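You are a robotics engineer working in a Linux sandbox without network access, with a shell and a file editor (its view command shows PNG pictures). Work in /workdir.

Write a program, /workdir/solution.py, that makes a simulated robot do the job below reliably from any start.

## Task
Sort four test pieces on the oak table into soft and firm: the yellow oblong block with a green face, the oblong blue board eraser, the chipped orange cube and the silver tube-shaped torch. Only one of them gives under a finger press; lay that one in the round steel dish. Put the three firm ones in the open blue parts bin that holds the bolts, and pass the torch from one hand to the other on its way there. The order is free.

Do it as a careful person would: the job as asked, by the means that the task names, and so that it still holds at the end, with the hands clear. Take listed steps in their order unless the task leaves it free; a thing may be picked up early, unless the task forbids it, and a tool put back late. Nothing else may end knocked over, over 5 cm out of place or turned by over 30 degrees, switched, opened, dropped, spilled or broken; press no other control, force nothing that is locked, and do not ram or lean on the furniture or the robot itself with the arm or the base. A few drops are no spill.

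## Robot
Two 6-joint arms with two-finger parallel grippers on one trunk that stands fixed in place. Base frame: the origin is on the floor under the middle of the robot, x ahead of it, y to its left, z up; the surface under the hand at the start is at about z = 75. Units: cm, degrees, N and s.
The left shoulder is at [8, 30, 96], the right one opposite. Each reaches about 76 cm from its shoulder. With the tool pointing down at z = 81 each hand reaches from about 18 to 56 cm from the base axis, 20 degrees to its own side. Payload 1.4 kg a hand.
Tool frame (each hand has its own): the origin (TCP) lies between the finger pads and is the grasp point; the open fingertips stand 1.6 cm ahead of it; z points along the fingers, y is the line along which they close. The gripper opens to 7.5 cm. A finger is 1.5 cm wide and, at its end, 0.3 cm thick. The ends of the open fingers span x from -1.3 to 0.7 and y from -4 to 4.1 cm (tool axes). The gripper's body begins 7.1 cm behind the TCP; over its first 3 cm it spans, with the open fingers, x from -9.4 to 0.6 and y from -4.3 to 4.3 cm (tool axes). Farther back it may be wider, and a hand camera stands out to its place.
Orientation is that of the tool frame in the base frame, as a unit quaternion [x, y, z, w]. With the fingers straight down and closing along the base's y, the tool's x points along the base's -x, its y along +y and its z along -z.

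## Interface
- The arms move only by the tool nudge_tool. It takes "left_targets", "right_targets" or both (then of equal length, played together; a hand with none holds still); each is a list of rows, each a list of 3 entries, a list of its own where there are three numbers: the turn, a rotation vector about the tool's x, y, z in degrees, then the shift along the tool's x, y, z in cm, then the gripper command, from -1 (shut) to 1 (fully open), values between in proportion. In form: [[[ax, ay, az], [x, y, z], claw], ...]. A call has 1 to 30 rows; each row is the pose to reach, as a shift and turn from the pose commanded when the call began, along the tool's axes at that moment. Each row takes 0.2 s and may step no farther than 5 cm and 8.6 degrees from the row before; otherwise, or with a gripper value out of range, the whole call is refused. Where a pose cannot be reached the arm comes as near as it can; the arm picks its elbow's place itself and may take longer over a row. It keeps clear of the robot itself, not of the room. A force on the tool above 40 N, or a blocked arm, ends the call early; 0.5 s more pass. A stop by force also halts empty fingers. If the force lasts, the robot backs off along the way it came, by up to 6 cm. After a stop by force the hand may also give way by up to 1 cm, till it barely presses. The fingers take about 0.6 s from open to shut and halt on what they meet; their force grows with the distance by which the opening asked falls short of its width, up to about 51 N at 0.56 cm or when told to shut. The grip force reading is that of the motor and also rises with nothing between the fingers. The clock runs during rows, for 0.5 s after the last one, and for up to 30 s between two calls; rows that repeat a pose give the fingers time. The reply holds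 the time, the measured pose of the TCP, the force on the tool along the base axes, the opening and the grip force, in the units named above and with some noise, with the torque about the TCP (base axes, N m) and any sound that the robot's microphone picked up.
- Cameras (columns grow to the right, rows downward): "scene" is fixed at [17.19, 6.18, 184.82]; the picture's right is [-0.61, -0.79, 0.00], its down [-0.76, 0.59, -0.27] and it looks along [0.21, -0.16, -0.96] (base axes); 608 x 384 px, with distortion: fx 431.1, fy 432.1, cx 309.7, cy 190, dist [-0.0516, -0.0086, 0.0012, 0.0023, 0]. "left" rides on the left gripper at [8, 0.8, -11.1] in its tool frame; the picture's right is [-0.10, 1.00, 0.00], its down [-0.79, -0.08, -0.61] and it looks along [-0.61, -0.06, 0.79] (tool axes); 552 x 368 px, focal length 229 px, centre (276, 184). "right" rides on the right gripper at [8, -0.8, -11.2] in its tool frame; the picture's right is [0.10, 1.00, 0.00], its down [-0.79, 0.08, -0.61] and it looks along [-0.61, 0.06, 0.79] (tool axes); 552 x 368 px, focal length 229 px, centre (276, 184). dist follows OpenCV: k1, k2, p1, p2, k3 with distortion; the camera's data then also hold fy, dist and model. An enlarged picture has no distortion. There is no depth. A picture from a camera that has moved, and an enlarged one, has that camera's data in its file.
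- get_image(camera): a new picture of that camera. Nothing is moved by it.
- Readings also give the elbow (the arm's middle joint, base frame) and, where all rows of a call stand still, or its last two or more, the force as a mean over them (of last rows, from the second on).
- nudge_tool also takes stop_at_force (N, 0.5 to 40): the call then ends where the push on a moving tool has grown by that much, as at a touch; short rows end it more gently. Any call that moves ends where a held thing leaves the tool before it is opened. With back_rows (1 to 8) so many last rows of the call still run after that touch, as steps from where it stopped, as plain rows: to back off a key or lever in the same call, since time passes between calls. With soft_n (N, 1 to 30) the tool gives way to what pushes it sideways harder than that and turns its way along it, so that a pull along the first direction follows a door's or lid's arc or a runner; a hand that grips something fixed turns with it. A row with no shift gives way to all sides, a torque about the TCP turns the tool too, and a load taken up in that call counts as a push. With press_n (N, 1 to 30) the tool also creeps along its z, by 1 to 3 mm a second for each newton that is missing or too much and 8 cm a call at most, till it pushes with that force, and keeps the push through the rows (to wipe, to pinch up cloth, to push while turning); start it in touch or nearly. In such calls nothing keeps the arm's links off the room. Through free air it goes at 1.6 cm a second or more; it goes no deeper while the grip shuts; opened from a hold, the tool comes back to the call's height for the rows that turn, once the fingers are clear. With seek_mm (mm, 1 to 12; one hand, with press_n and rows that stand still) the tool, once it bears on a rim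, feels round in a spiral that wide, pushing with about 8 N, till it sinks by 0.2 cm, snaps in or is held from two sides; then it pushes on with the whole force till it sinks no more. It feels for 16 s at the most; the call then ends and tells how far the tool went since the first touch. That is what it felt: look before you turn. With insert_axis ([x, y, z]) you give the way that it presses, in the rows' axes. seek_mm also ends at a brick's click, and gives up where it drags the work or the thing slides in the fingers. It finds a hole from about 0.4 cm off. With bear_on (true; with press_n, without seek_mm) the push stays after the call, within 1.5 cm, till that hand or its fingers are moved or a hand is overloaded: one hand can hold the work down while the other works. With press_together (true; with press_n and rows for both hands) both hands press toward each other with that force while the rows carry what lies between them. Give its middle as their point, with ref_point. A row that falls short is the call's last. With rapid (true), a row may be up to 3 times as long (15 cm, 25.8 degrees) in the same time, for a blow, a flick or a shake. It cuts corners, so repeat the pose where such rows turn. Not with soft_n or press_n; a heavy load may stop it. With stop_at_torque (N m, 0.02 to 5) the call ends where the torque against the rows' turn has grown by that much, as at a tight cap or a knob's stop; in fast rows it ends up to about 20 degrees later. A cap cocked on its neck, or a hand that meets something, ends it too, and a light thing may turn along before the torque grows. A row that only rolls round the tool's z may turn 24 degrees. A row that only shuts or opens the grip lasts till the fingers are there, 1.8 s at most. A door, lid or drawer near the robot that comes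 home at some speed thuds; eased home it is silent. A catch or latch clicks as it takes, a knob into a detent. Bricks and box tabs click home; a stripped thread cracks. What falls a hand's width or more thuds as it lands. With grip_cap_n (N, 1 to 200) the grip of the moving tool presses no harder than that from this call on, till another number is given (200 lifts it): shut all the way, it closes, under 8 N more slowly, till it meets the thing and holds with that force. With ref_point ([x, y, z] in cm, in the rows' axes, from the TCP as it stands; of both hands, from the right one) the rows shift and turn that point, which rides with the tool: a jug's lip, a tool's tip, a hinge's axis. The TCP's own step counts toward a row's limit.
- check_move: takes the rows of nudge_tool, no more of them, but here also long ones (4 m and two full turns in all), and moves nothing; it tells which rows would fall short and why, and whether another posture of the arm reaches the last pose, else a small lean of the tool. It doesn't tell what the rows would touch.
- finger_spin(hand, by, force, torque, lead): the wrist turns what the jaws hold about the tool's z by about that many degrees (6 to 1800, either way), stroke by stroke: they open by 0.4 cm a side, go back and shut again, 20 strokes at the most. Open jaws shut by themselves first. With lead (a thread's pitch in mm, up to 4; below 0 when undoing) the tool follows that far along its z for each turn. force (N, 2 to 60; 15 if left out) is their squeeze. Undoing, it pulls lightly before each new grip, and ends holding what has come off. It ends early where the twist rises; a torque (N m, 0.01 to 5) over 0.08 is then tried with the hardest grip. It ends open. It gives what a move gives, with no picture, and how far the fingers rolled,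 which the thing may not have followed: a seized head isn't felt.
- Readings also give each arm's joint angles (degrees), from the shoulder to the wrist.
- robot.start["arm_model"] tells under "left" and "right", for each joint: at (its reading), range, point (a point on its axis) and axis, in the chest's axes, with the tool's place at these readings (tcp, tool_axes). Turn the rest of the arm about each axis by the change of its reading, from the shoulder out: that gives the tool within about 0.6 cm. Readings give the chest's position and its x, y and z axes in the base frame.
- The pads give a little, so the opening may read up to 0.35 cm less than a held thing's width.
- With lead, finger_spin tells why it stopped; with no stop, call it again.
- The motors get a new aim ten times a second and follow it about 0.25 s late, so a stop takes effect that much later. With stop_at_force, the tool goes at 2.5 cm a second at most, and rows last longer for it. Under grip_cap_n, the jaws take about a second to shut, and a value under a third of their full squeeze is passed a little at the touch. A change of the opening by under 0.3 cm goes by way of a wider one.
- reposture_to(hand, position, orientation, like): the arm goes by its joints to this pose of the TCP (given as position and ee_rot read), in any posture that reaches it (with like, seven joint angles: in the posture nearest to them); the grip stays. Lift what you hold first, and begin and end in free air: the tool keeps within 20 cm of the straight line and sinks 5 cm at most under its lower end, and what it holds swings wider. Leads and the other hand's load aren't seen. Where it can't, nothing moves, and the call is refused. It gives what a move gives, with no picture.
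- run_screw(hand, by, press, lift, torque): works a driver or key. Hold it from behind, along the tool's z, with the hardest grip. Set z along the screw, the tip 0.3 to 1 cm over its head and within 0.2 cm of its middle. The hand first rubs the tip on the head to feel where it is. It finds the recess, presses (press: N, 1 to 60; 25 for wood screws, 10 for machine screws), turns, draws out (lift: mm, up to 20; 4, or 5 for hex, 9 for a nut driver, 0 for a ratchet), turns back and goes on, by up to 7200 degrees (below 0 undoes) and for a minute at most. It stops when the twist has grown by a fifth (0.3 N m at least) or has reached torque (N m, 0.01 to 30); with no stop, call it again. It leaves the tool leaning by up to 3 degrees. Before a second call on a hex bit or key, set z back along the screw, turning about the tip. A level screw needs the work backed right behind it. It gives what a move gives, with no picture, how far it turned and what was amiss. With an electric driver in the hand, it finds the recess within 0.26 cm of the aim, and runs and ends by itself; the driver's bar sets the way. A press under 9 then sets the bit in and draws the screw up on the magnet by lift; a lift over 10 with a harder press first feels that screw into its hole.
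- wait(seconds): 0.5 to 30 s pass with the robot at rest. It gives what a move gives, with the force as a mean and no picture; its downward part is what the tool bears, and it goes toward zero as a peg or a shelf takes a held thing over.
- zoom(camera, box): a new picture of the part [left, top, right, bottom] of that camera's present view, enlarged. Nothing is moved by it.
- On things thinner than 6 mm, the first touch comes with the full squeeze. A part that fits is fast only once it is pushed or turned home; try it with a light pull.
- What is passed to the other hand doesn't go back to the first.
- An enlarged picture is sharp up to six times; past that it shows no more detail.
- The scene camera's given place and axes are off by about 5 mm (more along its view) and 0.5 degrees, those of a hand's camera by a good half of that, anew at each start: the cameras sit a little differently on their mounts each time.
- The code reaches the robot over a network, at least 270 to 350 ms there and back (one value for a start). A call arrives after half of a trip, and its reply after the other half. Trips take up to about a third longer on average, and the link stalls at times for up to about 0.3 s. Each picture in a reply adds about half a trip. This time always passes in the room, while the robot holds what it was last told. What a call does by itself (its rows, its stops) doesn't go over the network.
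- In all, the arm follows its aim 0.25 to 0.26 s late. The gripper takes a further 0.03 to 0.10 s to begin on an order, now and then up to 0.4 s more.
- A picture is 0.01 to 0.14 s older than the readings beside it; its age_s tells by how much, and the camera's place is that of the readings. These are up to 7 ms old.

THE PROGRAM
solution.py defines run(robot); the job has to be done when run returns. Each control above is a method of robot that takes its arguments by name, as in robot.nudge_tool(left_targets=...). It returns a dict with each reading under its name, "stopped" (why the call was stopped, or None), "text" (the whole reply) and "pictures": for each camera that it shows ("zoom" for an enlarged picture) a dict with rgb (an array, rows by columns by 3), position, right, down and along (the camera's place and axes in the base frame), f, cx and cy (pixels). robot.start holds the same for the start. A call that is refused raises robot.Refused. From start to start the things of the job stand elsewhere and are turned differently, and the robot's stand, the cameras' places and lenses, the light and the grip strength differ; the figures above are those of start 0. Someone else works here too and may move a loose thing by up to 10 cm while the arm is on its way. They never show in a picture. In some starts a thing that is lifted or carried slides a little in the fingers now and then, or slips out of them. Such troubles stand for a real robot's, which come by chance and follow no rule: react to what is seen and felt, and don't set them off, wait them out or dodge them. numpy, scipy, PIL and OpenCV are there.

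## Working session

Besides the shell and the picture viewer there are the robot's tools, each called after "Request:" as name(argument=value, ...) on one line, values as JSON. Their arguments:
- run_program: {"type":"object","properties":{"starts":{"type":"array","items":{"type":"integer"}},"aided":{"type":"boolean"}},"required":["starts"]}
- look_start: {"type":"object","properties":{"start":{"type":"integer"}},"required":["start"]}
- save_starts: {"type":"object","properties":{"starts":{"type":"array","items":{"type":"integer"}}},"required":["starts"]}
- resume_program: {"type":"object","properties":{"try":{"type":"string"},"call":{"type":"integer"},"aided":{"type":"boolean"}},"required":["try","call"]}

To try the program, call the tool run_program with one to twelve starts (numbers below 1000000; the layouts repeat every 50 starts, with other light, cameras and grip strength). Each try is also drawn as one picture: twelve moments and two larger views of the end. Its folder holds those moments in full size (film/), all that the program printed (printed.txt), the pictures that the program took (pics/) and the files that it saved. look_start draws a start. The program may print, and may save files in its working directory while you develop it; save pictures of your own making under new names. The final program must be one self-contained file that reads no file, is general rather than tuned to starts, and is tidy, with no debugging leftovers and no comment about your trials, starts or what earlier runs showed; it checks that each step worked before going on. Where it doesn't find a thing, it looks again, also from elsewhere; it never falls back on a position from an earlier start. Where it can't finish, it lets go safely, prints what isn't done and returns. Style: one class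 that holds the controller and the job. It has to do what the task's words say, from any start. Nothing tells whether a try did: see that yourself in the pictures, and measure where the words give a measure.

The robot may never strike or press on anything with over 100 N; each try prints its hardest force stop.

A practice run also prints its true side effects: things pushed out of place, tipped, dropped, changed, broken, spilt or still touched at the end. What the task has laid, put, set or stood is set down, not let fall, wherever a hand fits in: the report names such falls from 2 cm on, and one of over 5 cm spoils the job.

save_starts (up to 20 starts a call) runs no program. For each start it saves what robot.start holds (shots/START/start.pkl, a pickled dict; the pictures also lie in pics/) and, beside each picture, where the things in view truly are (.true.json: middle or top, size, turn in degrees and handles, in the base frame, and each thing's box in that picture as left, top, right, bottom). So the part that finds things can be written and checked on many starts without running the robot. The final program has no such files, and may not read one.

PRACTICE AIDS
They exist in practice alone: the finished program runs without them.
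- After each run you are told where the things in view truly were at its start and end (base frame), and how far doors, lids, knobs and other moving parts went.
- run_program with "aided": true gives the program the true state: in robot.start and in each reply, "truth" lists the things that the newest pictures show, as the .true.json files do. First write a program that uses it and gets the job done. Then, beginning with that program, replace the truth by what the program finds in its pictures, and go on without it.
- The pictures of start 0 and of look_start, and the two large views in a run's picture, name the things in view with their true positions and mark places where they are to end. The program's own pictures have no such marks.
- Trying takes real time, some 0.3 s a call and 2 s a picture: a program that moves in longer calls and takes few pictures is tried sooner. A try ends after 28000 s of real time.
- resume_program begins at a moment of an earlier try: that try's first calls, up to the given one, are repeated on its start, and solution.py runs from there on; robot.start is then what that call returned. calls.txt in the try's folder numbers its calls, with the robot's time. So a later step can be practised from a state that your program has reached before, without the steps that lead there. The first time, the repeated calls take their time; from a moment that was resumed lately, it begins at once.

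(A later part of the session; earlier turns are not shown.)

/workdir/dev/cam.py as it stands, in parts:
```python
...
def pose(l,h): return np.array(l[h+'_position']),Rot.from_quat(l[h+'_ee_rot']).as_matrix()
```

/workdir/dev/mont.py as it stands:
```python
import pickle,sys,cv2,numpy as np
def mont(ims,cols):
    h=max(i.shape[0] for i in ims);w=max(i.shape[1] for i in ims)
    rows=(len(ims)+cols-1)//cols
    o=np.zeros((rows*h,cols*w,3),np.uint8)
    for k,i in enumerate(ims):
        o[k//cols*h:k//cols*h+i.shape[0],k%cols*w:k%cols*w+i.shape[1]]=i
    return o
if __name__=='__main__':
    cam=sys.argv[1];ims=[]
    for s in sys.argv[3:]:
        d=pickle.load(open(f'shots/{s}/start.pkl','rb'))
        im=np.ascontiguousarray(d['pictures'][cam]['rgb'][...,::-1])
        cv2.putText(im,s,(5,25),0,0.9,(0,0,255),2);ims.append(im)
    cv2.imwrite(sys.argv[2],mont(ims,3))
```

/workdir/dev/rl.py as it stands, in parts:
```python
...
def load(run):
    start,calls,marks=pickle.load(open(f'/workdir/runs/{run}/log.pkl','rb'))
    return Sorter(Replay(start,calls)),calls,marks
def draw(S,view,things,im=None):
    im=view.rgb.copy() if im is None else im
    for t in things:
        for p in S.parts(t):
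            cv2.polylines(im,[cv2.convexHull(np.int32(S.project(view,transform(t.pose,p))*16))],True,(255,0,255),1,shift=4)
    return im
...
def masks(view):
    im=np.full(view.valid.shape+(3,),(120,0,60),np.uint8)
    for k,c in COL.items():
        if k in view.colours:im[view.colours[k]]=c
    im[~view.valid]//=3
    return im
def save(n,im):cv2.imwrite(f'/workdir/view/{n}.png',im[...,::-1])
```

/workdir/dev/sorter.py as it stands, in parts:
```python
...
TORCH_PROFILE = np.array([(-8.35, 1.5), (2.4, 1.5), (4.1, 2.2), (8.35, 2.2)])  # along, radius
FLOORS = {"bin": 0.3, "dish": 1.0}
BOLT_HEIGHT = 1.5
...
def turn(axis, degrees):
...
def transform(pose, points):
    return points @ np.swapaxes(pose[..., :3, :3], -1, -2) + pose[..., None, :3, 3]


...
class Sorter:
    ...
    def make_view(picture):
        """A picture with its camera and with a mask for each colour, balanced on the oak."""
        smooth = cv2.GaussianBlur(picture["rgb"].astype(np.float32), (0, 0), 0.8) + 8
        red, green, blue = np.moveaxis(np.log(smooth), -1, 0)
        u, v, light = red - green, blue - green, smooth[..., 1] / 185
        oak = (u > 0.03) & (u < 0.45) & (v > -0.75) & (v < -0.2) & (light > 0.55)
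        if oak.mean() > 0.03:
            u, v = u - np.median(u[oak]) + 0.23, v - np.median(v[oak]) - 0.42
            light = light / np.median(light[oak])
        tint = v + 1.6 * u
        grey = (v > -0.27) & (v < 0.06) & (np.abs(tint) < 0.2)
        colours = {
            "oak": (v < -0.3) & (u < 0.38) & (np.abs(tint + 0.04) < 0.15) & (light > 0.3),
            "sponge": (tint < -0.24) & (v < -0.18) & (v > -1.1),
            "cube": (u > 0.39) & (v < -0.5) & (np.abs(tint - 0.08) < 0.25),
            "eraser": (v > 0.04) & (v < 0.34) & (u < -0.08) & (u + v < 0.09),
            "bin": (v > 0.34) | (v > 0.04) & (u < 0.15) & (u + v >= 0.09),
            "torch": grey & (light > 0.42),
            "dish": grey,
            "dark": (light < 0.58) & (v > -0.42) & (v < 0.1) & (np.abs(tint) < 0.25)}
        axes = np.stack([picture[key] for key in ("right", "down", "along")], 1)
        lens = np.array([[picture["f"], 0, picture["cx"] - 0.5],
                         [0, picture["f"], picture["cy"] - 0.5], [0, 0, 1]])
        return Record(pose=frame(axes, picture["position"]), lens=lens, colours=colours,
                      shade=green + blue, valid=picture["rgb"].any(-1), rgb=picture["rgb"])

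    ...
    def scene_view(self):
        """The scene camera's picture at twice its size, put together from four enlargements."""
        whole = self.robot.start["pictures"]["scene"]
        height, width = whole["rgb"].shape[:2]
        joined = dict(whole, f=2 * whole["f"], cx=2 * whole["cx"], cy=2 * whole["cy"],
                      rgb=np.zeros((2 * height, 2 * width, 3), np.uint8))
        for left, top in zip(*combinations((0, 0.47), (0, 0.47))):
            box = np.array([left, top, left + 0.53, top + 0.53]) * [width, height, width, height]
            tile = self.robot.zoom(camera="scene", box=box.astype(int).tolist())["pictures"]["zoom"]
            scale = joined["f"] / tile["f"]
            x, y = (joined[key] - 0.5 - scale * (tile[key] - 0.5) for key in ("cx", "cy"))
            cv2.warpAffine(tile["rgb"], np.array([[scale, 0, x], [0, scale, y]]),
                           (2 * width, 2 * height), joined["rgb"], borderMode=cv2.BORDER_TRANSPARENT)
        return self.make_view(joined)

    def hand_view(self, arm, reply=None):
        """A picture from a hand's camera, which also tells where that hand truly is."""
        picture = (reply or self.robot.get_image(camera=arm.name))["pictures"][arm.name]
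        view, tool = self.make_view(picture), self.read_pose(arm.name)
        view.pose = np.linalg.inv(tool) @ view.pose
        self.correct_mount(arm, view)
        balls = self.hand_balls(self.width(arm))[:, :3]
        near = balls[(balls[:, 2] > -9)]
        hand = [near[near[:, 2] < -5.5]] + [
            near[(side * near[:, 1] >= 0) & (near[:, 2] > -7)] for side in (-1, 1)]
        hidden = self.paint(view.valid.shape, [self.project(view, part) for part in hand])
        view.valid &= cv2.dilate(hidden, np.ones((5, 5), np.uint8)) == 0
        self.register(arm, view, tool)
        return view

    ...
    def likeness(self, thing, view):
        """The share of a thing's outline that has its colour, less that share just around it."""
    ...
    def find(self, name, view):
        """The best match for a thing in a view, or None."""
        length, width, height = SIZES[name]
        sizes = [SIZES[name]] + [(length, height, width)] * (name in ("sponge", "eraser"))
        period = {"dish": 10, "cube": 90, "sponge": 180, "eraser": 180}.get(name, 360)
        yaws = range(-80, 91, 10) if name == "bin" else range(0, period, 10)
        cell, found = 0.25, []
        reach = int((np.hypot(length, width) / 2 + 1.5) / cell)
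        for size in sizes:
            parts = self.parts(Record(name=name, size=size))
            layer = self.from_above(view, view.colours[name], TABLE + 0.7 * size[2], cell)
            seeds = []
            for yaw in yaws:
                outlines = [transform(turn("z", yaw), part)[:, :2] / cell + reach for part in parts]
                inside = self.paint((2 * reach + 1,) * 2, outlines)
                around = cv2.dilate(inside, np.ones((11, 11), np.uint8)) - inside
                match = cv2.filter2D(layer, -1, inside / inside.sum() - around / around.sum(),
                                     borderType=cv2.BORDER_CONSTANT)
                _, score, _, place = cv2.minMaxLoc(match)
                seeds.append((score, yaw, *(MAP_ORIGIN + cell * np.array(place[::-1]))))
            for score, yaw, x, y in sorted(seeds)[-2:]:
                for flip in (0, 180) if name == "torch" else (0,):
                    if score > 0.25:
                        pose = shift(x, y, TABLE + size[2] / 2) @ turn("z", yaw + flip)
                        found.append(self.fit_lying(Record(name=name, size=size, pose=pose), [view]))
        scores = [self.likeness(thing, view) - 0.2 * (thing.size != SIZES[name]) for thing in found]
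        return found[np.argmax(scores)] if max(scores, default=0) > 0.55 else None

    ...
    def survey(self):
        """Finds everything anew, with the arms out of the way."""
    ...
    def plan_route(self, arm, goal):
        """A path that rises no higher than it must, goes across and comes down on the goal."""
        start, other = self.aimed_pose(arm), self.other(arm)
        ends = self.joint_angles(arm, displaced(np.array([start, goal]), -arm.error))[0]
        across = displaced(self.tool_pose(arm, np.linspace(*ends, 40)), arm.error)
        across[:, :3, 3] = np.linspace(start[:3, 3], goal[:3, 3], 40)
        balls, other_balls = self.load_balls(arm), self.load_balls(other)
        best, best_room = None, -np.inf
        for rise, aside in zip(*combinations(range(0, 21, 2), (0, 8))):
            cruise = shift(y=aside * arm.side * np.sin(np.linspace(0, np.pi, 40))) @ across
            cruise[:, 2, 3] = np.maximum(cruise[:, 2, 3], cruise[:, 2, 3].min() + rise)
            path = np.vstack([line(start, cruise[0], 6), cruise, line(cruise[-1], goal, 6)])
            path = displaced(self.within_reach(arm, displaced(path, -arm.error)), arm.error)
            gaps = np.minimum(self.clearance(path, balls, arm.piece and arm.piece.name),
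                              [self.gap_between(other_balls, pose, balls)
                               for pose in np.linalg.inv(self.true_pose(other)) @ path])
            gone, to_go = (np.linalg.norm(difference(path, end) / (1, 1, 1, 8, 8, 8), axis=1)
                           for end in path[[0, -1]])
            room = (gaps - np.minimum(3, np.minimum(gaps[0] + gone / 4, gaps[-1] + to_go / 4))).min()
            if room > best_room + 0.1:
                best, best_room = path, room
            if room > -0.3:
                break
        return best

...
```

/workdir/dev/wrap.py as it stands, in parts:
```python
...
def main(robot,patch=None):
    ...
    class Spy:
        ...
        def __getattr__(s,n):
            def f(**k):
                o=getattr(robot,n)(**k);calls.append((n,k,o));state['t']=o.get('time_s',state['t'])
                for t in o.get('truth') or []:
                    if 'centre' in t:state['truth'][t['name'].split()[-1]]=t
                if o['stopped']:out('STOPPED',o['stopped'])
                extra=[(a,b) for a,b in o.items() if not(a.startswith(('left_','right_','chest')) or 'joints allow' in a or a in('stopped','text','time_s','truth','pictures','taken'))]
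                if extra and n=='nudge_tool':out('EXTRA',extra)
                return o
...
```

View /workdir/view/a.png

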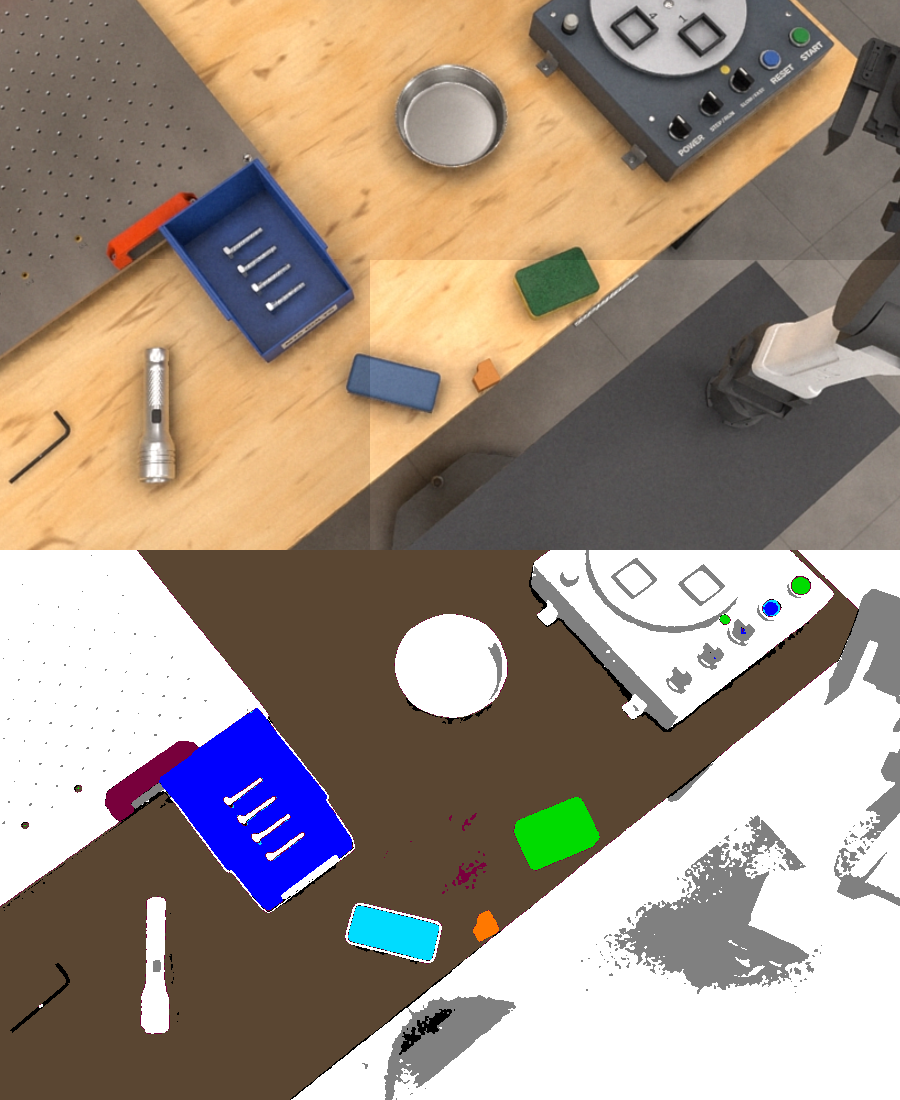

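```bash
cd /workdir; python3 - <<'E'
import re
p='dev/sorter.py';s=open(p).read()
s=s.replace('''outlines = [transform(turn("z", yaw), part)[:, :2] / cell + reach for part in parts]''','''outlines = [transform(turn("z", yaw), part)[:, 1::-1] / cell + reach for part in parts]''')
s=s.replace('"dish": 1.0}','"dish": 1.4}')
s=s.replace('''                      rgb=np.zeros((2 * height, 2 * width, 3), np.uint8))''','''                      rgb=np.zeros((2 * height, 2 * width, 3), np.float32))''')
s=s.replace('''            cv2.warpAffine(tile["rgb"], np.array([[scale, 0, x], [0, scale, y]]),
                           (2 * width, 2 * height), joined["rgb"], borderMode=cv2.BORDER_TRANSPARENT)
''','''            part = cv2.warpAffine(np.float32(tile["rgb"]), np.array([[scale, 0, x], [0, scale, y]]),
                                  (2 * width, 2 * height), borderValue=(-1e6,) * 3)
            filled = part[..., 1] >= 0
            shared = filled & joined["rgb"].any(-1)
            gain = (joined["rgb"][shared, 1].sum() + 1) / (part[shared, 1].sum() + 1)
            joined["rgb"][filled] = gain * part[filled]
''')
s=s.replace('''        across[:, :3, 3] = np.linspace(start[:3, 3], goal[:3, 3], 40)
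''','''        across[:, 2, 3] = np.linspace(start[2, 3], goal[2, 3], 40)
''')
s=s.replace('rgb=picture["rgb"])','rgb=np.uint8(np.clip(picture["rgb"], 0, 255)))')
open(p,'w').write(s)
p='dev/wrap.py';s=open(p).read()
s=s.replace("if 'centre' in t:state","if 'centre' in t and 'practice' not in t['name']:state")
open(p,'w').write(s)
E
python3 dev/t_find2.py 0 1 2 3 4 5 6 7 8 9 50 51 54 60; python3 - <<'E'
import sys;sys.path.insert(0,'/workdir/dev')
from rl import *
S,calls,marks=load('006_start0')
S.survey()
for t in S.things.values():print(t.name,t.pose[:3,3],np.degrees(np.arctan2(t.pose[1,0],t.pose[0,0])),S.likeness(t,S.scene))
E
```

```text
0 |bi 0.88 0.0 0 |dish NONE |sp 0.82 0.5 |er 0.75 0.6 0 |cu 0.67 0.6 -2 |to 0.66 0.8 -4 1.3
1 |bi 0.87 0.0 0 |dish NONE |sp 0.92 0.1 |er 0.74 0.0 4 |cu 0.70 0.2 7 |to 0.71 0.7 3 1.3
2 |bi 0.90 0.0 -0 |di 0.75 |sp 0.92 0.3 |er 0.72 0.4 7 |cu 0.70 0.0 -18 |to 0.60 0.6 -2 1.3
3 |bi 0.89 0.0 -0 |di 0.66 0.3 |sp 0.93 0.4 |er 0.70 0.4 8 |cu 0.76 0.3 -1 |to 0.68 0.1 5 1.3
4 |bi 0.90 0.0 0 |di 0.93 0.4 |sp 0.88 0.3 |er 0.72 0.2 2 |cu 0.69 0.7 -9 |to 0.71 0.1 3 1.4
5 |bi 0.90 0.0 1 |di 0.80 0.2 |sp 0.95 0.0 |er 0.79 0.4 5 |cu 0.70 0.2 0 |to 0.68 0.6 2 1.3
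6 |bi 0.90 0.0 0 |di 0.90 0.1 |sp 0.94 0.2 |er 0.80 0.1 2 |cu 0.75 0.2 -11 |to 0.70 0.3 2 1.3
7 |bi 0.90 0.0 -1 |di 0.87 |sp 0.90 0.2 |er 0.73 0.2 10 |cu 0.74 0.2 -6 |to 0.71 0.3 -2 1.3
8 |bi 0.91 0.0 0 |di 0.88 0.4 |sp 0.91 0.4 |er 0.61 0.3 -2 |cu 0.78 0.4 -8 |to 0.72 0.2 2 1.3
9 |bi 0.62 |di 0.77 |sp 0.92 0.0 |er 0.78 0.7 0 |cu 0.80 0.1 -2 |to 0.76 0.2 -2 1.3
50 |bi 0.89 0.0 -0 |dish NONE |sponge NONE |er 0.77 0.2 -0 |cu 0.66 0.2 8 |to 0.69 0.4 -2 1.3
51 |bi 0.92 0.0 0 |di 0.80 0.2 |sp 0.77 0.2 |er 0.79 0.2 2 |cube NONE |to 0.80 18.4 56 1.4
54 |bi 0.87 0.0 -0 |di 0.76 0.2 |sp 0.58 0.3 |er 0.64 0.2 -2 |cu 0.72 0.4 21 |torch NONE 1.4
60 |bi 0.88 0.0 0 |di 0.90 0.7 |sp 0.88 0.7 |er 0.69 0.3 -4 |cu 0.69 0.7 6 |to 0.69 0.3 4 1.3
sponge [ 29.6  -25.85  76.6 ] 73.0 0.9288640656460954
cube [ 25.75 -10.9   76.5 ] -8.0 0.7037037037037037
eraser [31.95 -1.35 76.5 ] 37.99999999999999 0.8185761673896402
bin [54.45  2.85 79.5 ] 0.5 0.9010600362407664
dish [ 55.8  -29.15  77.1 ] -21.0 0.8561926053398481
```

Request:
run_program(starts=[0,1], aided=true)

```text
start 0: the program ran to its end; ended at 113 s after 66 calls; force stops 0; side effects: none; picture: runs/007_start0/film.png
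truly, at the start (base frame, cm): sponge middle [30.0, -25.4, 76.6]; parts dish top [56.2, -29.0, 76.4], turned 110.0 degrees; torch middle [48.1, 24.4, 77.2], turned 147.0 degrees; blue parts bin top [55.0, 3.0, 75.2], turned -90.0 degrees; board eraser middle [32.8, -1.0, 76.5], turned -142.0 degrees; chipped orange cube middle [26.5, -10.5, 76.5], turned -11.0 degrees; hex key middle [54.5, 39.0, 75.2], turned -86.0 degrees; turntable power switch middle [35.2, -50.0, 82.3], turned to 0.0 degrees (shut 0.0, open 60.0); steel parts dish middle [56.2, -29.0, 77.1], turned 110.0 degrees; green practice cube middle [54.3, 49.7, 76.8], turned -88.0 degrees; bolt middle [50.4, 3.0, 76.2], turned -90.0 degrees; bolt middle [53.6, 3.0, 76.2], turned -90.0 degrees; blue parts bin middle [55.0, 3.0, 79.5], turned -90.0 degrees; blue practice cube middle [54.3, 53.5, 76.8], turned -90.0 degrees; turntable mode switch middle [35.2, -55.5, 82.3], turned to 0.0 degrees (shut 0.0, open 60.0); bolt middle [56.8, 3.0, 76.2], turned -90.0 degrees
truly, at the end (base frame, cm): sponge middle [56.3, -29.0, 78.0]; parts dish top [56.2, -29.0, 76.4], turned 110.0 degrees; torch middle [48.1, 24.4, 77.2], turned 147.0 degrees; blue parts bin top [55.0, 3.0, 75.2], turned -90.0 degrees; board eraser middle [32.8, -1.0, 76.5], turned -142.0 degrees; chipped orange cube middle [48.4, 2.4, 76.8], turned 90.0 degrees; turntable mode switch middle [35.2, -55.5, 82.3], turned to 0.0 degrees (shut 0.0, open 60.0); turntable power switch middle [35.2, -50.0, 82.3], turned to 0.0 degrees (shut 0.0, open 60.0); turntable speed switch middle [35.2, -61.0, 82.3], turned to 0.0 degrees (shut 0.0, open 60.0); turntable reset button middle [35.2, -66.5, 81.7], slid to -0.0 (shut 0.0, open 0.3); turntable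 start button middle [35.2, -72.0, 81.7], slid to -0.0 (shut 0.0, open 0.3); turntable disc middle [49.5, -61.0, 82.2], turned to 0.0 degrees (shut 0.0, open 360.0); blue practice cube middle [54.3, 53.5, 76.8], turned -90.0 degrees; red practice cube middle [54.3, 57.3, 76.8], turned -92.0 degrees; green practice cube middle [54.3, 49.7, 76.8], turned -88.0 degrees; cube tray middle [56.2, 53.5, 75.8], turned -90.0 degrees
truly, parts that move: turntable power switch turns from 0 (shut) to 60 (open) degrees: 0 at the start, 0 to 0 on the way, 0 at the end; turntable mode switch turns from 0 (shut) to 60 (open) degrees: 0 at the start, 0 to 0 on the way, 0 at the end; turntable speed switch turns from 0 (shut) to 60 (open) degrees: 0 at the start, 0 to 0 on the way, 0 at the end; turntable reset button slides from 0 (shut) to 3 (open) mm: -0 at the start, -0 to -0 on the way, -0 at the end; turntable start button slides from 0 (shut) to 3 (open) mm: -0 at the start, -0 to -0 on the way, -0 at the end; turntable disc turns from 0 (shut) to 360 (open) degrees: 0 at the start, 0 to 0 on the way, 0 at the end
CRASH r.py", line 975, in run
    self.sort_piece(name)
    ~~~~~~~~~~~~~~~^^^^^^
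  File "/workdir/dev/wrap.py", line 36, in f
    try:r=g(S,*a,**k)
          ~^^^^^^^^^^
  File "/workdir/dev/sorter.py", line 957, in sort_piece
    piece = self.things[name]
            ~~~~~~~~~~~^^^^^^
KeyError: 'torch'

start 1: the program ran to its end; ended at 291 s after 151 calls; force stops 0; side effects: none; picture: runs/007_start1/film.png
truly, at the start (base frame, cm): sponge middle [32.7, -18.5, 76.6]; parts dish top [55.8, -17.8, 76.4], turned 67.0 degrees; torch middle [51.2, 18.6, 77.2], turned -143.0 degrees; blue parts bin top [55.0, 3.0, 75.2], turned -90.0 degrees; board eraser middle [38.5, 9.2, 76.5], turned 99.0 degrees; chipped orange cube middle [31.1, -1.5, 76.5], turned -117.0 degrees; hex key middle [54.5, 39.0, 75.2], turned -86.0 degrees; steel parts dish middle [55.8, -17.8, 77.1], turned 67.0 degrees; bolt middle [50.4, 3.0, 76.2], turned -90.0 degrees; green practice cube middle [54.3, 49.7, 76.8], turned -88.0 degrees; bolt middle [53.6, 3.0, 76.2], turned -90.0 degrees; blue parts bin middle [55.0, 3.0, 79.5], turned -90.0 degrees; turntable power switch middle [35.2, -50.0, 82.3], turned to 0.0 degrees (shut 0.0, open 60.0); blue practice cube middle [54.3, 53.5, 76.8], turned -90.0 degrees; bolt middle [56.8, 3.0, 76.2], turned -90.0 degrees; cube tray middle [56.2, 53.5, 75.8], turned -90.0 degrees
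truly, at the end (base frame, cm): sponge middle [55.3, -18.3, 78.0]; parts dish top [55.8, -17.8, 76.4], turned 67.0 degrees; torch middle [55.0, 7.5, 76.9], turned -1.0 degrees; blue parts bin top [55.0, 3.1, 75.2], turned -90.0 degrees; board eraser middle [55.4, -0.6, 77.8], turned 179.0 degrees; chipped orange cube middle [48.3, 2.4, 76.8], turned 0.0 degrees; turntable mode switch middle [35.2, -55.5, 82.3], turned to 0.0 degrees (shut 0.0, open 60.0); turntable power switch middle [35.2, -50.0, 82.3], turned to 0.0 degrees (shut 0.0, open 60.0); turntable speed switch middle [35.2, -61.0, 82.3], turned to 0.0 degrees (shut 0.0, open 60.0); turntable reset button middle [35.2, -66.5, 81.7], slid to -0.0 (shut 0.0, open 0.3); turntable start button middle [35.2, -72.0, 81.7], slid to -0.0 (shut 0.0, open 0.3); turntable disc middle [49.5, -61.0, 82.2], turned to 0.0 degrees (shut 0.0, open 360.0); blue practice cube middle [54.3, 53.5, 76.8], turned -90.0 degrees; red practice cube middle [54.3, 57.3, 76.8], turned -92.0 degrees; green practice cube middle [54.3, 49.7, 76.8], turned -88.0 degrees; cube tray middle [56.2, 53.5, 75.8], turned -90.0 degrees
truly, parts that move: turntable power switch turns from 0 (shut) to 60 (open) degrees: 0 at the start, 0 to 0 on the way, 0 at the end; turntable mode switch turns from 0 (shut) to 60 (open) degrees: 0 at the start, 0 to 0 on the way, 0 at the end; turntable speed switch turns from 0 (shut) to 60 (open) degrees: 0 at the start, 0 to 0 on the way, 0 at the end; turntable reset button slides from 0 (shut) to 3 (open) mm: -0 at the start, -0 to -0 on the way, -0 at the end; turntable start button slides from 0 (shut) to 3 (open) mm: -0 at the start, -0 to -0 on the way, -0 at the end; turntable disc turns from 0 (shut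) to 360 (open) degrees: 0 at the start, 0 to 0 on the way, 0 at the end; laptop enter key slides from 0 (shut) to 1 (open) mm: -0 at the start, -0 to -0 on the way, -0 at the end; top pedestal drawer slides from 0 (shut) to 455 (open) mm: 0 at the start, 0 to 0 on the way, 0 at the end
```

```bash
cd /workdir; sed -n '/sort_piece cube/,$p' runs/007_start1/log.txt | cut -c1-190 | sed 's/np.int64//; s/  */ /g'
```

```text
 37 63.7 sort_piece cube
 38 63.7 fit cube [-0.06 -0.09 0. 0. 0. 1. ] [0.85]
 38 63.7 plan_carry cube 0.4 left [0. 0. 0.7] [ 0.34 0. -0.94]
 38 63.7 pick left cube [0. 0. 0.7]
 40 75.7 travel l [31. -1.6 85.2] miss [-0. 0.3 0.3 0.2 -0.1 0.3] lag [0. 0. 0.] n 2 Fz -0.3
 41 75.7 look l [ 0.17 -1.11 -2.06 -1. -0.05 2.88] ((36), 62) [2, 2]
 41 75.7 fit cube [-0.62 -0.99 0. 0. 0. 2. ] [0.69]
 42 78.5 glide l [31. -1.6 81. ] miss [ 0. -0. 0.4 -0.1 0.1 0.1] lag [0. 0. 0.] n 1 Fz 0.6
 43 80.0 settle l [31. -1.6 81. ] miss [ 0.1 -0.1 0.1 -0.3 0.1 0.1] lag [-0. 0. -0.3] n 1 Fz 2.0
 44 80.0 look l [-0.06 0.62 0.05 1.07 0.73 2.58] ((41), 49) [3, 3]
 44 80.0 fit cube [-0.18 0.13 0. 0. 0. 1. ] [0.87]
 45 82.6 settle l [31. -1.6 81. ] miss [ 0.1 0.2 0. 0.3 -0.6 -0.3] lag [-0.1 0.1 -0.4] n 1 Fz 0.9
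 46 84.9 glide l [31. -1.6 77.2] miss [ 0.2 -0. 0.1 0.1 -0.6 -0.3] lag [-0.1 0.1 -0.4] n 1 Fz 1.8
 46 84.9 settle l [31. -1.6 77.2] miss [ 0.2 -0. 0.1 0.1 -0.6 -0.3] lag [-0.1 0.1 -0.4] n 0 Fz 1.8
 47 88.3 squeeze l 4 2.98 6.1 [31.01 -1.61 77.12] [31.2, -1.6, 76.5] -117.0 0
 48 89.9 squeeze l 14 2.95 14.7 [31.01 -1.61 77.12] [31.2, -1.6, 76.5] -117.0 0
 49 91.5 squeeze l 200 2.9 49.3 [31.01 -1.61 77.12] [31.2, -1.6, 76.5] -117.0 0
 50 93.8 glide l [31. -1.6 82.2] miss [-0.4 0.6 -1.3 1.1 0.6 -0.4] lag [-0.1 0.1 -0.4] n 1 Fz -2.9 [30.7, -1.0, 80.2] -117.0 2
 51 95.3 settle l [31. -1.6 82.2] miss [-0. 0. -0.2 0.5 0.1 -0. ] lag [ 0.2 -0.4 0.6] n 1 Fz -2.7 [31.1, -1.6, 81.3] -117.0 1
 51 95.3 lay left bin
 52 100.1 travel l [48.16 2.35 86.42] miss [-0.1 -0.6 0.8 -0.7 -0.6 -0.5] lag [ 0.2 -0.4 0.6] n 1 Fz -0.8 [48.0, 1.1, 86.7] -1.0 4
 53 100.1 look l [ 0.04 0.27 0.63 -0.29 3.15 1.83] ((25), 31) [3, 3]
 55 103.2 settle l [48.16 2.35 86.42] miss [ 0. 0.1 -0.6 0.4 1. 0.1] lag [ 0.3 0.1 -0. ] n 1 Fz 0.7 [48.1, 2.3, 84.7] 1.0 2
 56 105.3 glide l [48.16 2.35 82.42] miss [ 0.3 -0.2 0.6 -0.5 -0.2 0.2] lag [ 0.3 0.1 -0. ] n 1 Fz 1.1 [48.4, 2.1, 81.9] 1.0 4
 57 106.7 settle l [48.16 2.35 82.42] miss [ 0.1 0. -0. 0. -0.1 0. ] lag [ 0.1 0.2 -0.5] n 1 Fz 0.4 [48.2, 2.3, 81.2] 1.0 3
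 58 108.6 glide l [48.16 2.35 78.92] miss [ 0. -0.1 0.1 -0.1 -0.2 0. ] lag [ 0.1 0.2 -0.5] n 1 Fz 1.9 [48.2, 2.3, 78.0] 1.0 4
 58 108.6 settle l [48.16 2.35 78.92] miss [ 0. -0.1 0.1 -0.1 -0.2 0. ] lag [ 0.1 0.2 -0.5] n 0 Fz 1.9 [48.2, 2.3, 78.0] 1.0 4
 59 110.7 glide l [48.16 2.35 77.02] miss [ 0.1 -0.1 0.9 -0.1 -0.2 0.1] lag [ 0.1 0.2 -0.5] n 1 Fz 5.5 [48.2, 2.3, 76.9] 1.0 4
 60 113.4 open_to l 3.9 3.86 0.0 [48.23 2.3 78.03] [48.3, 2.3, 76.8] 1.0 0
 62 116.7 look l [0.23 0.45 0.69 0.28 4.03 2.03] ((22), 26) [3, 3]
 63 122.7 travel l [17.42 54.48 98.99] miss [-0.1 0.4 0.1 0.5 0.2 -0.1] lag [0. 0. 0.] n 1 Fz -0.5
 63 122.7 survey
 67 122.7 sponge [ 55.7 -17.9 78. ] 44 6.6 0.75 [55.3, -18.3, 78.0] None None
 67 122.7 cube [48.15 2.35 76.8 ] 0 3.0 0.53 [48.3, 2.3, 76.8] 1.0 0
 67 122.7 torch [50.65 18.25 77.2 ] -140 4.4 0.72 [51.2, 18.6, 77.2] -143.0 0
 67 122.7 eraser [38.55 9.2 76.5 ] 103 5.0 0.79 [38.5, 9.2, 76.5] 99.0 0
 67 122.7 bin [55.05 2.95 79.5 ] 0 14.0 0.87 [55.0, 3.0, 79.5] -90.0 0
 67 122.7 sort_piece torch
 68 122.7 fit torch [-0.23 0.19 0. 0. 0. -3. ] [0.68]
 68 122.7 plan_relay torch 7.5 left [-3.5 0. 0. ] [-0.17 0. -0.98]
 68 122.7 pick left torch [-3.5 0. 0. ]
 69 132.9 travel l [53.75 20.36 85.2 ] miss [ 0. -0.1 0.4 -0.3 -0.1 -0.2] lag [0. 0. 0.] n 1 Fz -0.9
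 70 132.9 look l [-0.07 0.13 0.01 -0.74 0.21 3.11] ((69), 94) [4, 4]
 70 132.9 fit torch [ 0.75 -0. 0. 0. 0. -0. ] [0.72]
 71 135.7 glide l [53.75 20.36 81. ] miss [ 0. -0.3 0.5 -0.5 -0.7 -0. ] lag [0. 0. 0.] n 1 Fz -0.2
 74 140.1 settle l [53.75 20.36 81. ] miss [ 0. 0.1 -0.1 0.3 0.1 0.2] lag [ 0.1 0.2 -0.5] n 3 Fz -1.0
 75 140.1 look l [-0.16 -0.12 0.17 -0.98 -0.07 2.73] ((62), 75) [5, 5]
 75 140.1 fit torch [ 0.68 -0.01 0. 0. 0. -0. ] [0.74]
 75 140.1 settle l [53.75 20.36 81. ] miss [-0. -0.1 0. 0.1 -0.2 -0.2] lag [ 0.1 0.2 -0.5] n 0 Fz -1.0
 76 143.2 glide l [53.75 20.36 77.2 ] miss [ 0.3 -0. 0.3 0.2 -0.5 -0.2] lag [ 0.1 0.2 -0.5] n 1 Fz 2.4
 77 144.7 settle l [53.75 20.36 77.2 ] miss [-0.1 0.1 -0.3 0.2 0.6 0.1] lag [-0.2 0.2 -0.8] n 1 Fz 0.0
 78 148.1 squeeze l 4 2.98 5.6 [53.75 20.5 76.86] [51.2, 18.5, 77.2] -144.0 0
 79 149.2 squeeze l 14 2.96 14.7 [53.75 20.51 76.86] [51.2, 18.5, 77.2] -144.0 0
 80 150.3 squeeze l 200 2.94 50.3 [53.75 20.52 76.86] [51.2, 18.5, 77.2] -144.0 0
 81 152.6 glide l [53.75 20.36 82.2 ] miss [-0.8 0.4 -2.5 0.4 2.5 0. ] lag [-0.2 0.2 -0.8] n 1 Fz -4.2 [50.5, 18.7, 80.0] -144.0 2
 82 154.2 settle l [53.75 20.36 82.2 ] miss [ 0. 0.1 -0.2 0.4 0.6 -0. ] lag [ 0.4 -0.1 1.3] n 1 Fz -4.0 [51.2, 18.7, 82.2] -144.0 1
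 82 154.2 hand_over left
 83 154.2 look l [ 0.08 0.05 -0.03 -0.59 0.7 3.02] ((56), 73) [5, 5]
 85 161.5 travel l [38.98 -2.06 87.83] miss [ 0.9 0.2 0.8 1.4 -3.3 0.3] lag [ 0.4 -0.1 1.3] n 1 Fz 0.0 [37.1, 0.7, 88.9] 148.0 57
 86 161.5 look l [ 0.01 0.58 -0.12 0.51 1.86 1.94] ((41), 41) [5, 5]
 89 165.7 settle l [38.98 -2.06 87.83] miss [-0.1 0. -0.3 0.5 0.1 -0.1] lag [-0.3 -0.4 1. ] n 2 Fz -2.2 [36.3, -0.1, 87.9] 149.0 59
 91 173.9 travel r [33.95 -6.19 89.41] miss [ 0.3 -0.2 0.2 0.1 -0.1 -0.7] lag [0. 0. 0.] n 2 Fz 1.9
 92 173.9 look r [-0.49 -0.32 0.54 0.29 -1.87 0.15] ((41), 49) [5, 2]
 93 176.1 settle r [33.95 -6.19 89.41] miss [-0.3 -0. -0.2 -0.4 0.2 -0.2] lag [-0.3 0.1 -0.1] n 1 Fz 2.4
 94 178.6 glide r [35.06 0.52 87.77] miss [-0.4 0.1 -0.1 -0. 0.2 0.8] lag [-0.3 0.1 -0.1] n 1 Fz 2.1
 95 180.1 settle r [35.06 0.52 87.77] miss [-0.1 0.1 0. 0. 0.1 0.2] lag [ 0.1 0.1 -0.1] n 1 Fz 0.6
 96 184.2 squeeze r 14 2.92 11.5 [35.06 0.56 87.81] [36.3, -0.2, 87.9] 149.0 60
 97 185.8 squeeze r 200 2.89 49.0 [35.07 0.54 87.8 ] [36.3, -0.2, 87.9] 149.0 60
 98 187.7 open_to l 7.5 7.49 0.0 [38.62 -2.24 88.34] [36.1, -0.3, 87.4] 149.0 60
 99 190.2 glide l [40.94 3.7 91.28] miss [-0.2 -0.1 0.2 -0.3 0.4 -0.3] lag [0. 0. 0.] n 1 Fz 0.0
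100 194.9 travel l [17.42 54.48 98.99] miss [ 0.3 0.3 -0. 0.3 -0.2 -0.4] lag [0. 0. 0.] n 1 Fz -1.1
104 200.9 settle r [35.14 0.47 87.78] miss [ 0.1 0.1 0.2 0.5 -0.7 -0.1] lag [0.6 0.4 2. ] n 4 Fz -3.7 [36.4, -0.2, 88.0] 148.0 59
104 200.9 lay right bin
106 209.3 travel r [55.45 5.76 87.83] miss [-0.3 0.2 1.2 1.2 -2.5 0.9] lag [0.6 0.4 2. ] n 2 Fz -0.3 [53.9, 6.0, 88.4] 4.0 158
107 209.3 look r [-0.49 -0.32 0.54 0.29 -1.87 0.15] ((10), 13) [5, 2]
109 212.1 settle r [55.45 5.76 87.83] miss [-0. 0.1 0.1 0.4 -0.6 0.2] lag [0.8 0.3 1. ] n 1 Fz -2.4 [54.1, 5.9, 87.3] 3.0 158
110 214.2 glide r [55.45 5.76 83.83] miss [-0. 0.2 0.6 0.6 -0.8 0.2] lag [0.8 0.3 1. ] n 1 Fz 0.5 [54.2, 5.9, 83.8] 3.0 158
111 215.7 settle r [55.45 5.76 83.83] miss [ 0. -0.1 -0.2 -0. 0.1 -0.1] lag [0.8 0.2 0.5] n 1 Fz -1.7 [54.2, 5.7, 83.0] 3.0 157
112 217.6 glide r [55.45 5.76 80.33] miss [ 0.1 -0.1 0.1 0.1 -0. -0.3] lag [0.8 0.2 0.5] n 1 Fz 0.0 [54.3, 5.6, 79.9] 2.0 157
112 217.6 settle r [55.45 5.76 80.33] miss [ 0.1 -0.1 0.1 0.1 -0. -0.3] lag [0.8 0.2 0.5] n 0 Fz 0.0 [54.3, 5.6, 79.9] 2.0 157
113 219.6 glide r [55.45 5.76 78.43] miss [ 0.5 0.1 1.1 0.7 -1. -0.2] lag [0.8 0.2 0.5] n 1 Fz 1.1 [54.7, 5.8, 79.0] 2.0 158
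114 221.7 open_to r 3.9 3.89 0.0 [56.27 6.23 79.83] [55.0, 7.6, 76.9] -1.0 143
116 224.9 look r [-0.35 -0.13 -0.14 0.3 -0.64 0.74] ((26), 32) [5, 2]
118 233.0 travel r [ 17.42 -54.46 98.99] miss [ 0.3 -0. -0.1 -0.1 -0.3 0.1] lag [0. 0. 0.] n 2 Fz 2.9
118 233.0 survey
122 233.0 sponge [ 55.7 -17.9 78. ] 44 6.6 0.74 [55.3, -18.3, 78.0] None None
122 233.0 cube [48.15 2.35 76.8 ] 0 3.0 0.53 [48.3, 2.4, 76.8] 2.0 0
122 233.0 torch [54.35 5.75 78.71] 0 4.4 -0.03 [55.0, 7.5, 76.9] -1.0 143
122 233.0 eraser [38.55 9.2 76.5 ] 103 5.0 0.79 [38.5, 9.2, 76.5] 99.0 0
122 233.0 bin [55.05 3.1 79.5 ] 0 14.0 0.78 [55.0, 3.1, 79.5] -90.0 0
122 233.0 sort_piece eraser
123 233.0 fit eraser [ 0.05 -0.22 0. 0. 0. -3. ] [0.81]
123 233.0 plan_carry eraser 11.3 left [-3.4 0. 0.7] [ 0.57 0. -0.82]
123 233.0 pick left eraser [-3.4 0. 0.7]
124 243.6 travel l [38.16 12.65 85.2 ] miss [ 0.3 0.2 0.4 0.3 -0.4 0.4] lag [0. 0. 0.] n 1 Fz 1.4
125 243.6 look l [-0.22 0.53 0.12 -0.11 1.57 2.5 ] ((39), 50) [6, 6]
125 243.6 fit eraser [-2.04 0.51 0. 0. 0. -0.5 ] [0.78]
126 246.4 glide l [38.16 12.65 81. ] miss [ 0.2 0.1 0.4 -0.1 -0.3 0.1] lag [0. 0. 0.] n 1 Fz 2.7
128 249.4 settle l [38.16 12.65 81. ] miss [-0. -0.1 -0.1 -0. -0. 0.1] lag [-0.2 -0.1 -0.4] n 2 Fz 1.9
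129 249.4 look l [-0.12 0.7 0.17 -0.65 1.83 2.38] ((26), 35) [7, 6]
129 249.4 fit eraser [-2.27 0.4 0. 0. 0. 1. ] [0.74]
129 249.4 settle l [38.16 12.65 81. ] miss [ 0.1 0.1 -0. -0.6 0.2 -0. ] lag [-0.2 -0.1 -0.4] n 0 Fz 1.9
130 252.5 glide l [38.16 12.65 77.2 ] miss [-0.1 -0.1 -0. -0.3 0.1 -0.3] lag [-0.2 -0.1 -0.4] n 1 Fz 1.9
130 252.5 settle l [38.16 12.65 77.2 ] miss [-0.1 -0.1 -0. -0.3 0.1 -0.3] lag [-0.2 -0.1 -0.4] n 0 Fz 1.9
131 255.2 squeeze l 4 4.99 4.2 [38. 12.54 77.11] [38.5, 9.2, 76.5] 99.0 0
132 256.8 squeeze l 14 4.97 13.9 [38. 12.53 77.11] [38.5, 9.2, 76.5] 99.0 0
133 258.4 squeeze l 200 4.91 49.6 [38.01 12.54 77.11] [38.5, 9.2, 76.5] 99.0 0
134 260.6 glide l [38.16 12.65 82.2 ] miss [-0.7 0.1 -1.2 0.5 1.8 -0.1] lag [-0.2 -0.1 -0.4] n 1 Fz -2.5 [37.9, 9.4, 80.3] 99.0 2
135 262.1 settle l [38.16 12.65 82.2 ] miss [-0.1 0.1 -0.1 0.3 0.5 0.2] lag [ 0.3 -0.2 0.6] n 1 Fz -2.6 [38.5, 9.3, 81.4] 99.0 1
135 262.1 lay left bin
136 266.8 travel l [52.42 0.85 90.01] miss [ 0. 0.1 0.8 -0. -0.5 -0.2] lag [ 0.3 -0.2 0.6] n 1 Fz -0.2 [55.7, 0.4, 89.6] 180.0 19
137 266.8 look l [-0.16 0.43 0.16 -1.29 0.68 1.98] ((19), 22) [7, 6]
139 269.5 settle l [52.42 0.85 90.01] miss [ 0.1 -0.1 0.1 -0.1 -0.6 -0.1] lag [ 0.3 -0.3 -0.1] n 1 Fz -1.6 [55.7, 0.4, 88.9] -180.0 19
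140 271.7 glide l [52.42 0.85 86.01] miss [ 0.3 -0.2 0.5 -0.2 -0.8 0. ] lag [ 0.3 -0.3 -0.1] n 1 Fz 1.7 [55.8, 0.3, 85.3] -180.0 19
141 273.2 settle l [52.42 0.85 86.01] miss [-0.1 -0. -0.2 0. 0.3 -0.1] lag [ 0.1 -0.1 -0.5] n 1 Fz -0.2 [55.5, 0.5, 84.5] -180.0 19
142 275.1 glide l [52.42 0.85 82.51] miss [ 0. -0.1 0.1 0.1 0. -0.1] lag [ 0.1 -0.1 -0.5] n 1 Fz 1.6 [55.6, 0.4, 81.3] -180.0 19
142 275.1 settle l [52.42 0.85 82.51] miss [ 0. -0.1 0.1 0.1 0. -0.1] lag [ 0.1 -0.1 -0.5] n 0 Fz 1.6 [55.6, 0.4, 81.3] -180.0 19
143 277.1 glide l [52.42 0.85 80.61] miss [ 0.1 -0.2 0.2 -0.1 -0.1 -0.1] lag [ 0.1 -0.1 -0.5] n 1 Fz 1.9 [55.7, 0.4, 79.5] -180.0 19
144 279.5 open_to l 5.9 5.88 0.0 [52.52 0.68 80.73] [55.4, -0.6, 77.8] 179.0 25
146 282.8 look l [-0.38 0.06 0.01 -0.93 0.8 2.44] ((30), 38) [8, 7]
147 288.6 travel l [17.42 54.48 98.99] miss [0.2 0.4 0. 0.2 0. 0.2] lag [0. 0. 0.] n 1 Fz 2.7
147 288.6 survey
151 288.6 sponge [ 55.7 -17.9 78. ] 44 6.6 0.74 [55.3, -18.3, 78.0] None None
151 288.6 cube [48.15 2.35 76.8 ] 0 3.0 0.54 [48.3, 2.4, 76.8] 0.0 0
151 288.6 torch [54.35 5.75 78.71] 0 4.4 -0.02 [55.0, 7.5, 76.9] -1.0 143
151 288.6 eraser [55.57 0.7 79.81] 1 5.0 0.33 [55.4, -0.6, 77.8] 179.0 25
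151 288.6 bin [55.05 3.1 79.5 ] 0 14.0 0.63 [55.0, 3.1, 79.5] -90.0 0
151 288.6 real 412
```

View /workdir/runs/007_start1/film.png

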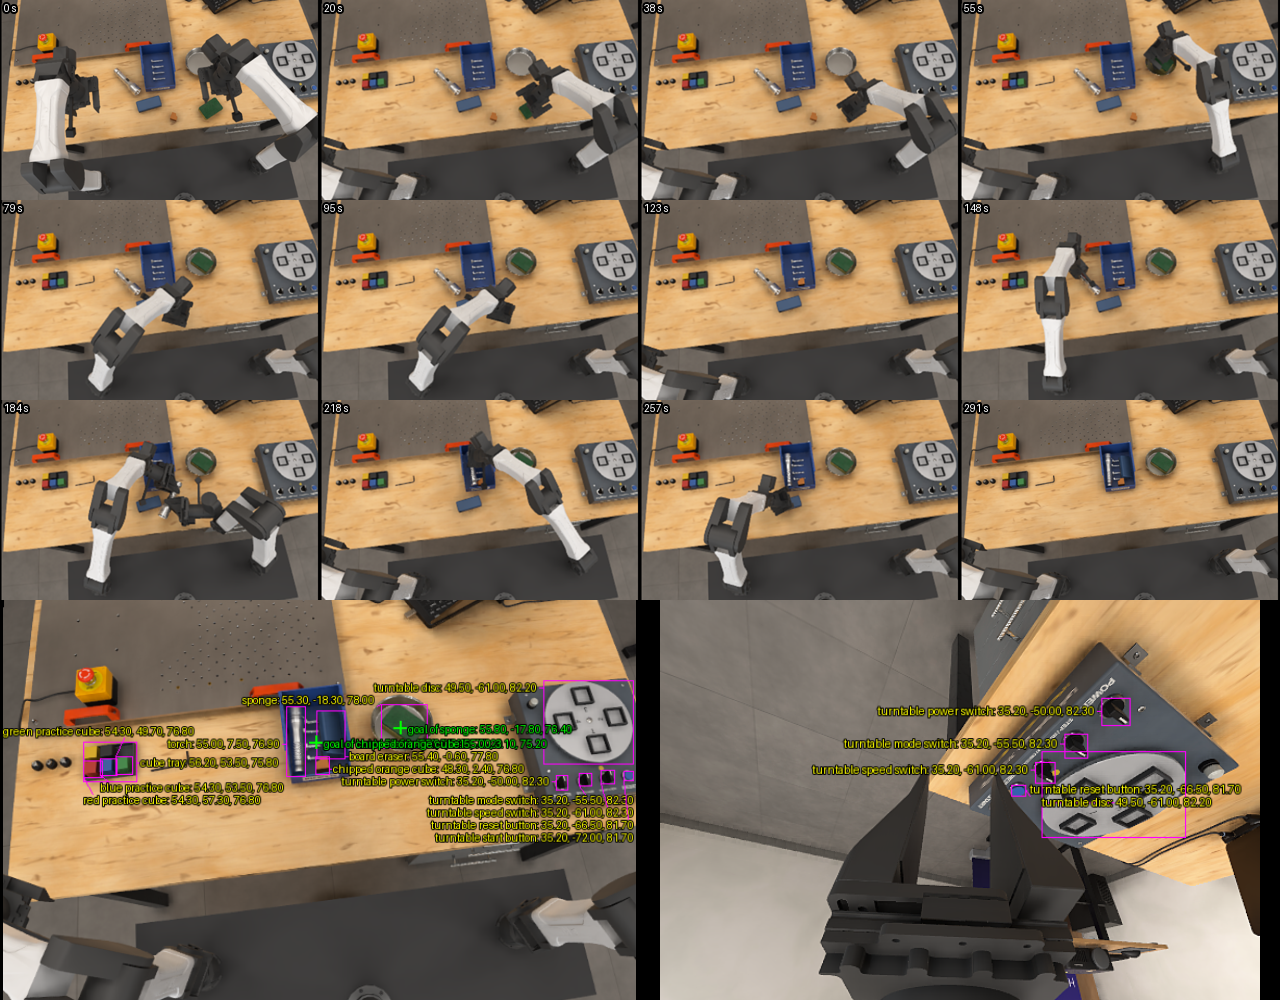

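```bash
cd /workdir; cat >> dev/rl.py <<'E'
from mont import mont
def handview(S,calls,m):
    n,k,o=calls[m['call']-1]
    if n!='get_image':return None
    v=S.make_view(o['pictures'][m['arm']]);v.pose=m['pose'];v.valid=np.unpackbits(m['valid']).reshape(v.valid.shape)>0
    v.truth={t['name'].split()[-1]:t for t in o.get('truth') or [] if 'centre' in t and 'practice' not in t['name']}
    return v
def mthings(m):
    T=dict(m['things'])
    if m['piece']:T[m['piece'].name]=Record(name=m['piece'].name,size=m['piece'].size,pose=m['tool']@np.linalg.inv(m['grip']))
    return T
def hands(run,name,sel=None,cols=4,sc=0.7,mask=True):
    S,calls,marks=load(run);ims=[]
    for m in marks:
        if sel and m['call'] not in sel:continue
        v=handview(S,calls,m)
        if v is None:continue
        T=[t for t in mthings(m).values() if ((t.pose[:3,3]-v.pose[:3,3])@v.pose[:3,2])>3]
        a=draw(S,v,T);cv2.putText(a,str(m['call']),(5,25),0,0.9,(255,0,0),2);ims.append(a)
        if mask:ims.append(draw(S,v,T,masks(v)))
    save(name,cv2.resize(mont(ims,cols),None,fx=sc,fy=sc,interpolation=cv2.INTER_AREA))
E
python3 - <<'E'
import sys;sys.path.insert(0,'/workdir/dev')
from rl import *
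hands('007_start1','a',[41,44,53,70,75,83,86,92,107,125,129,137])
E
```

```text
(no output)
```

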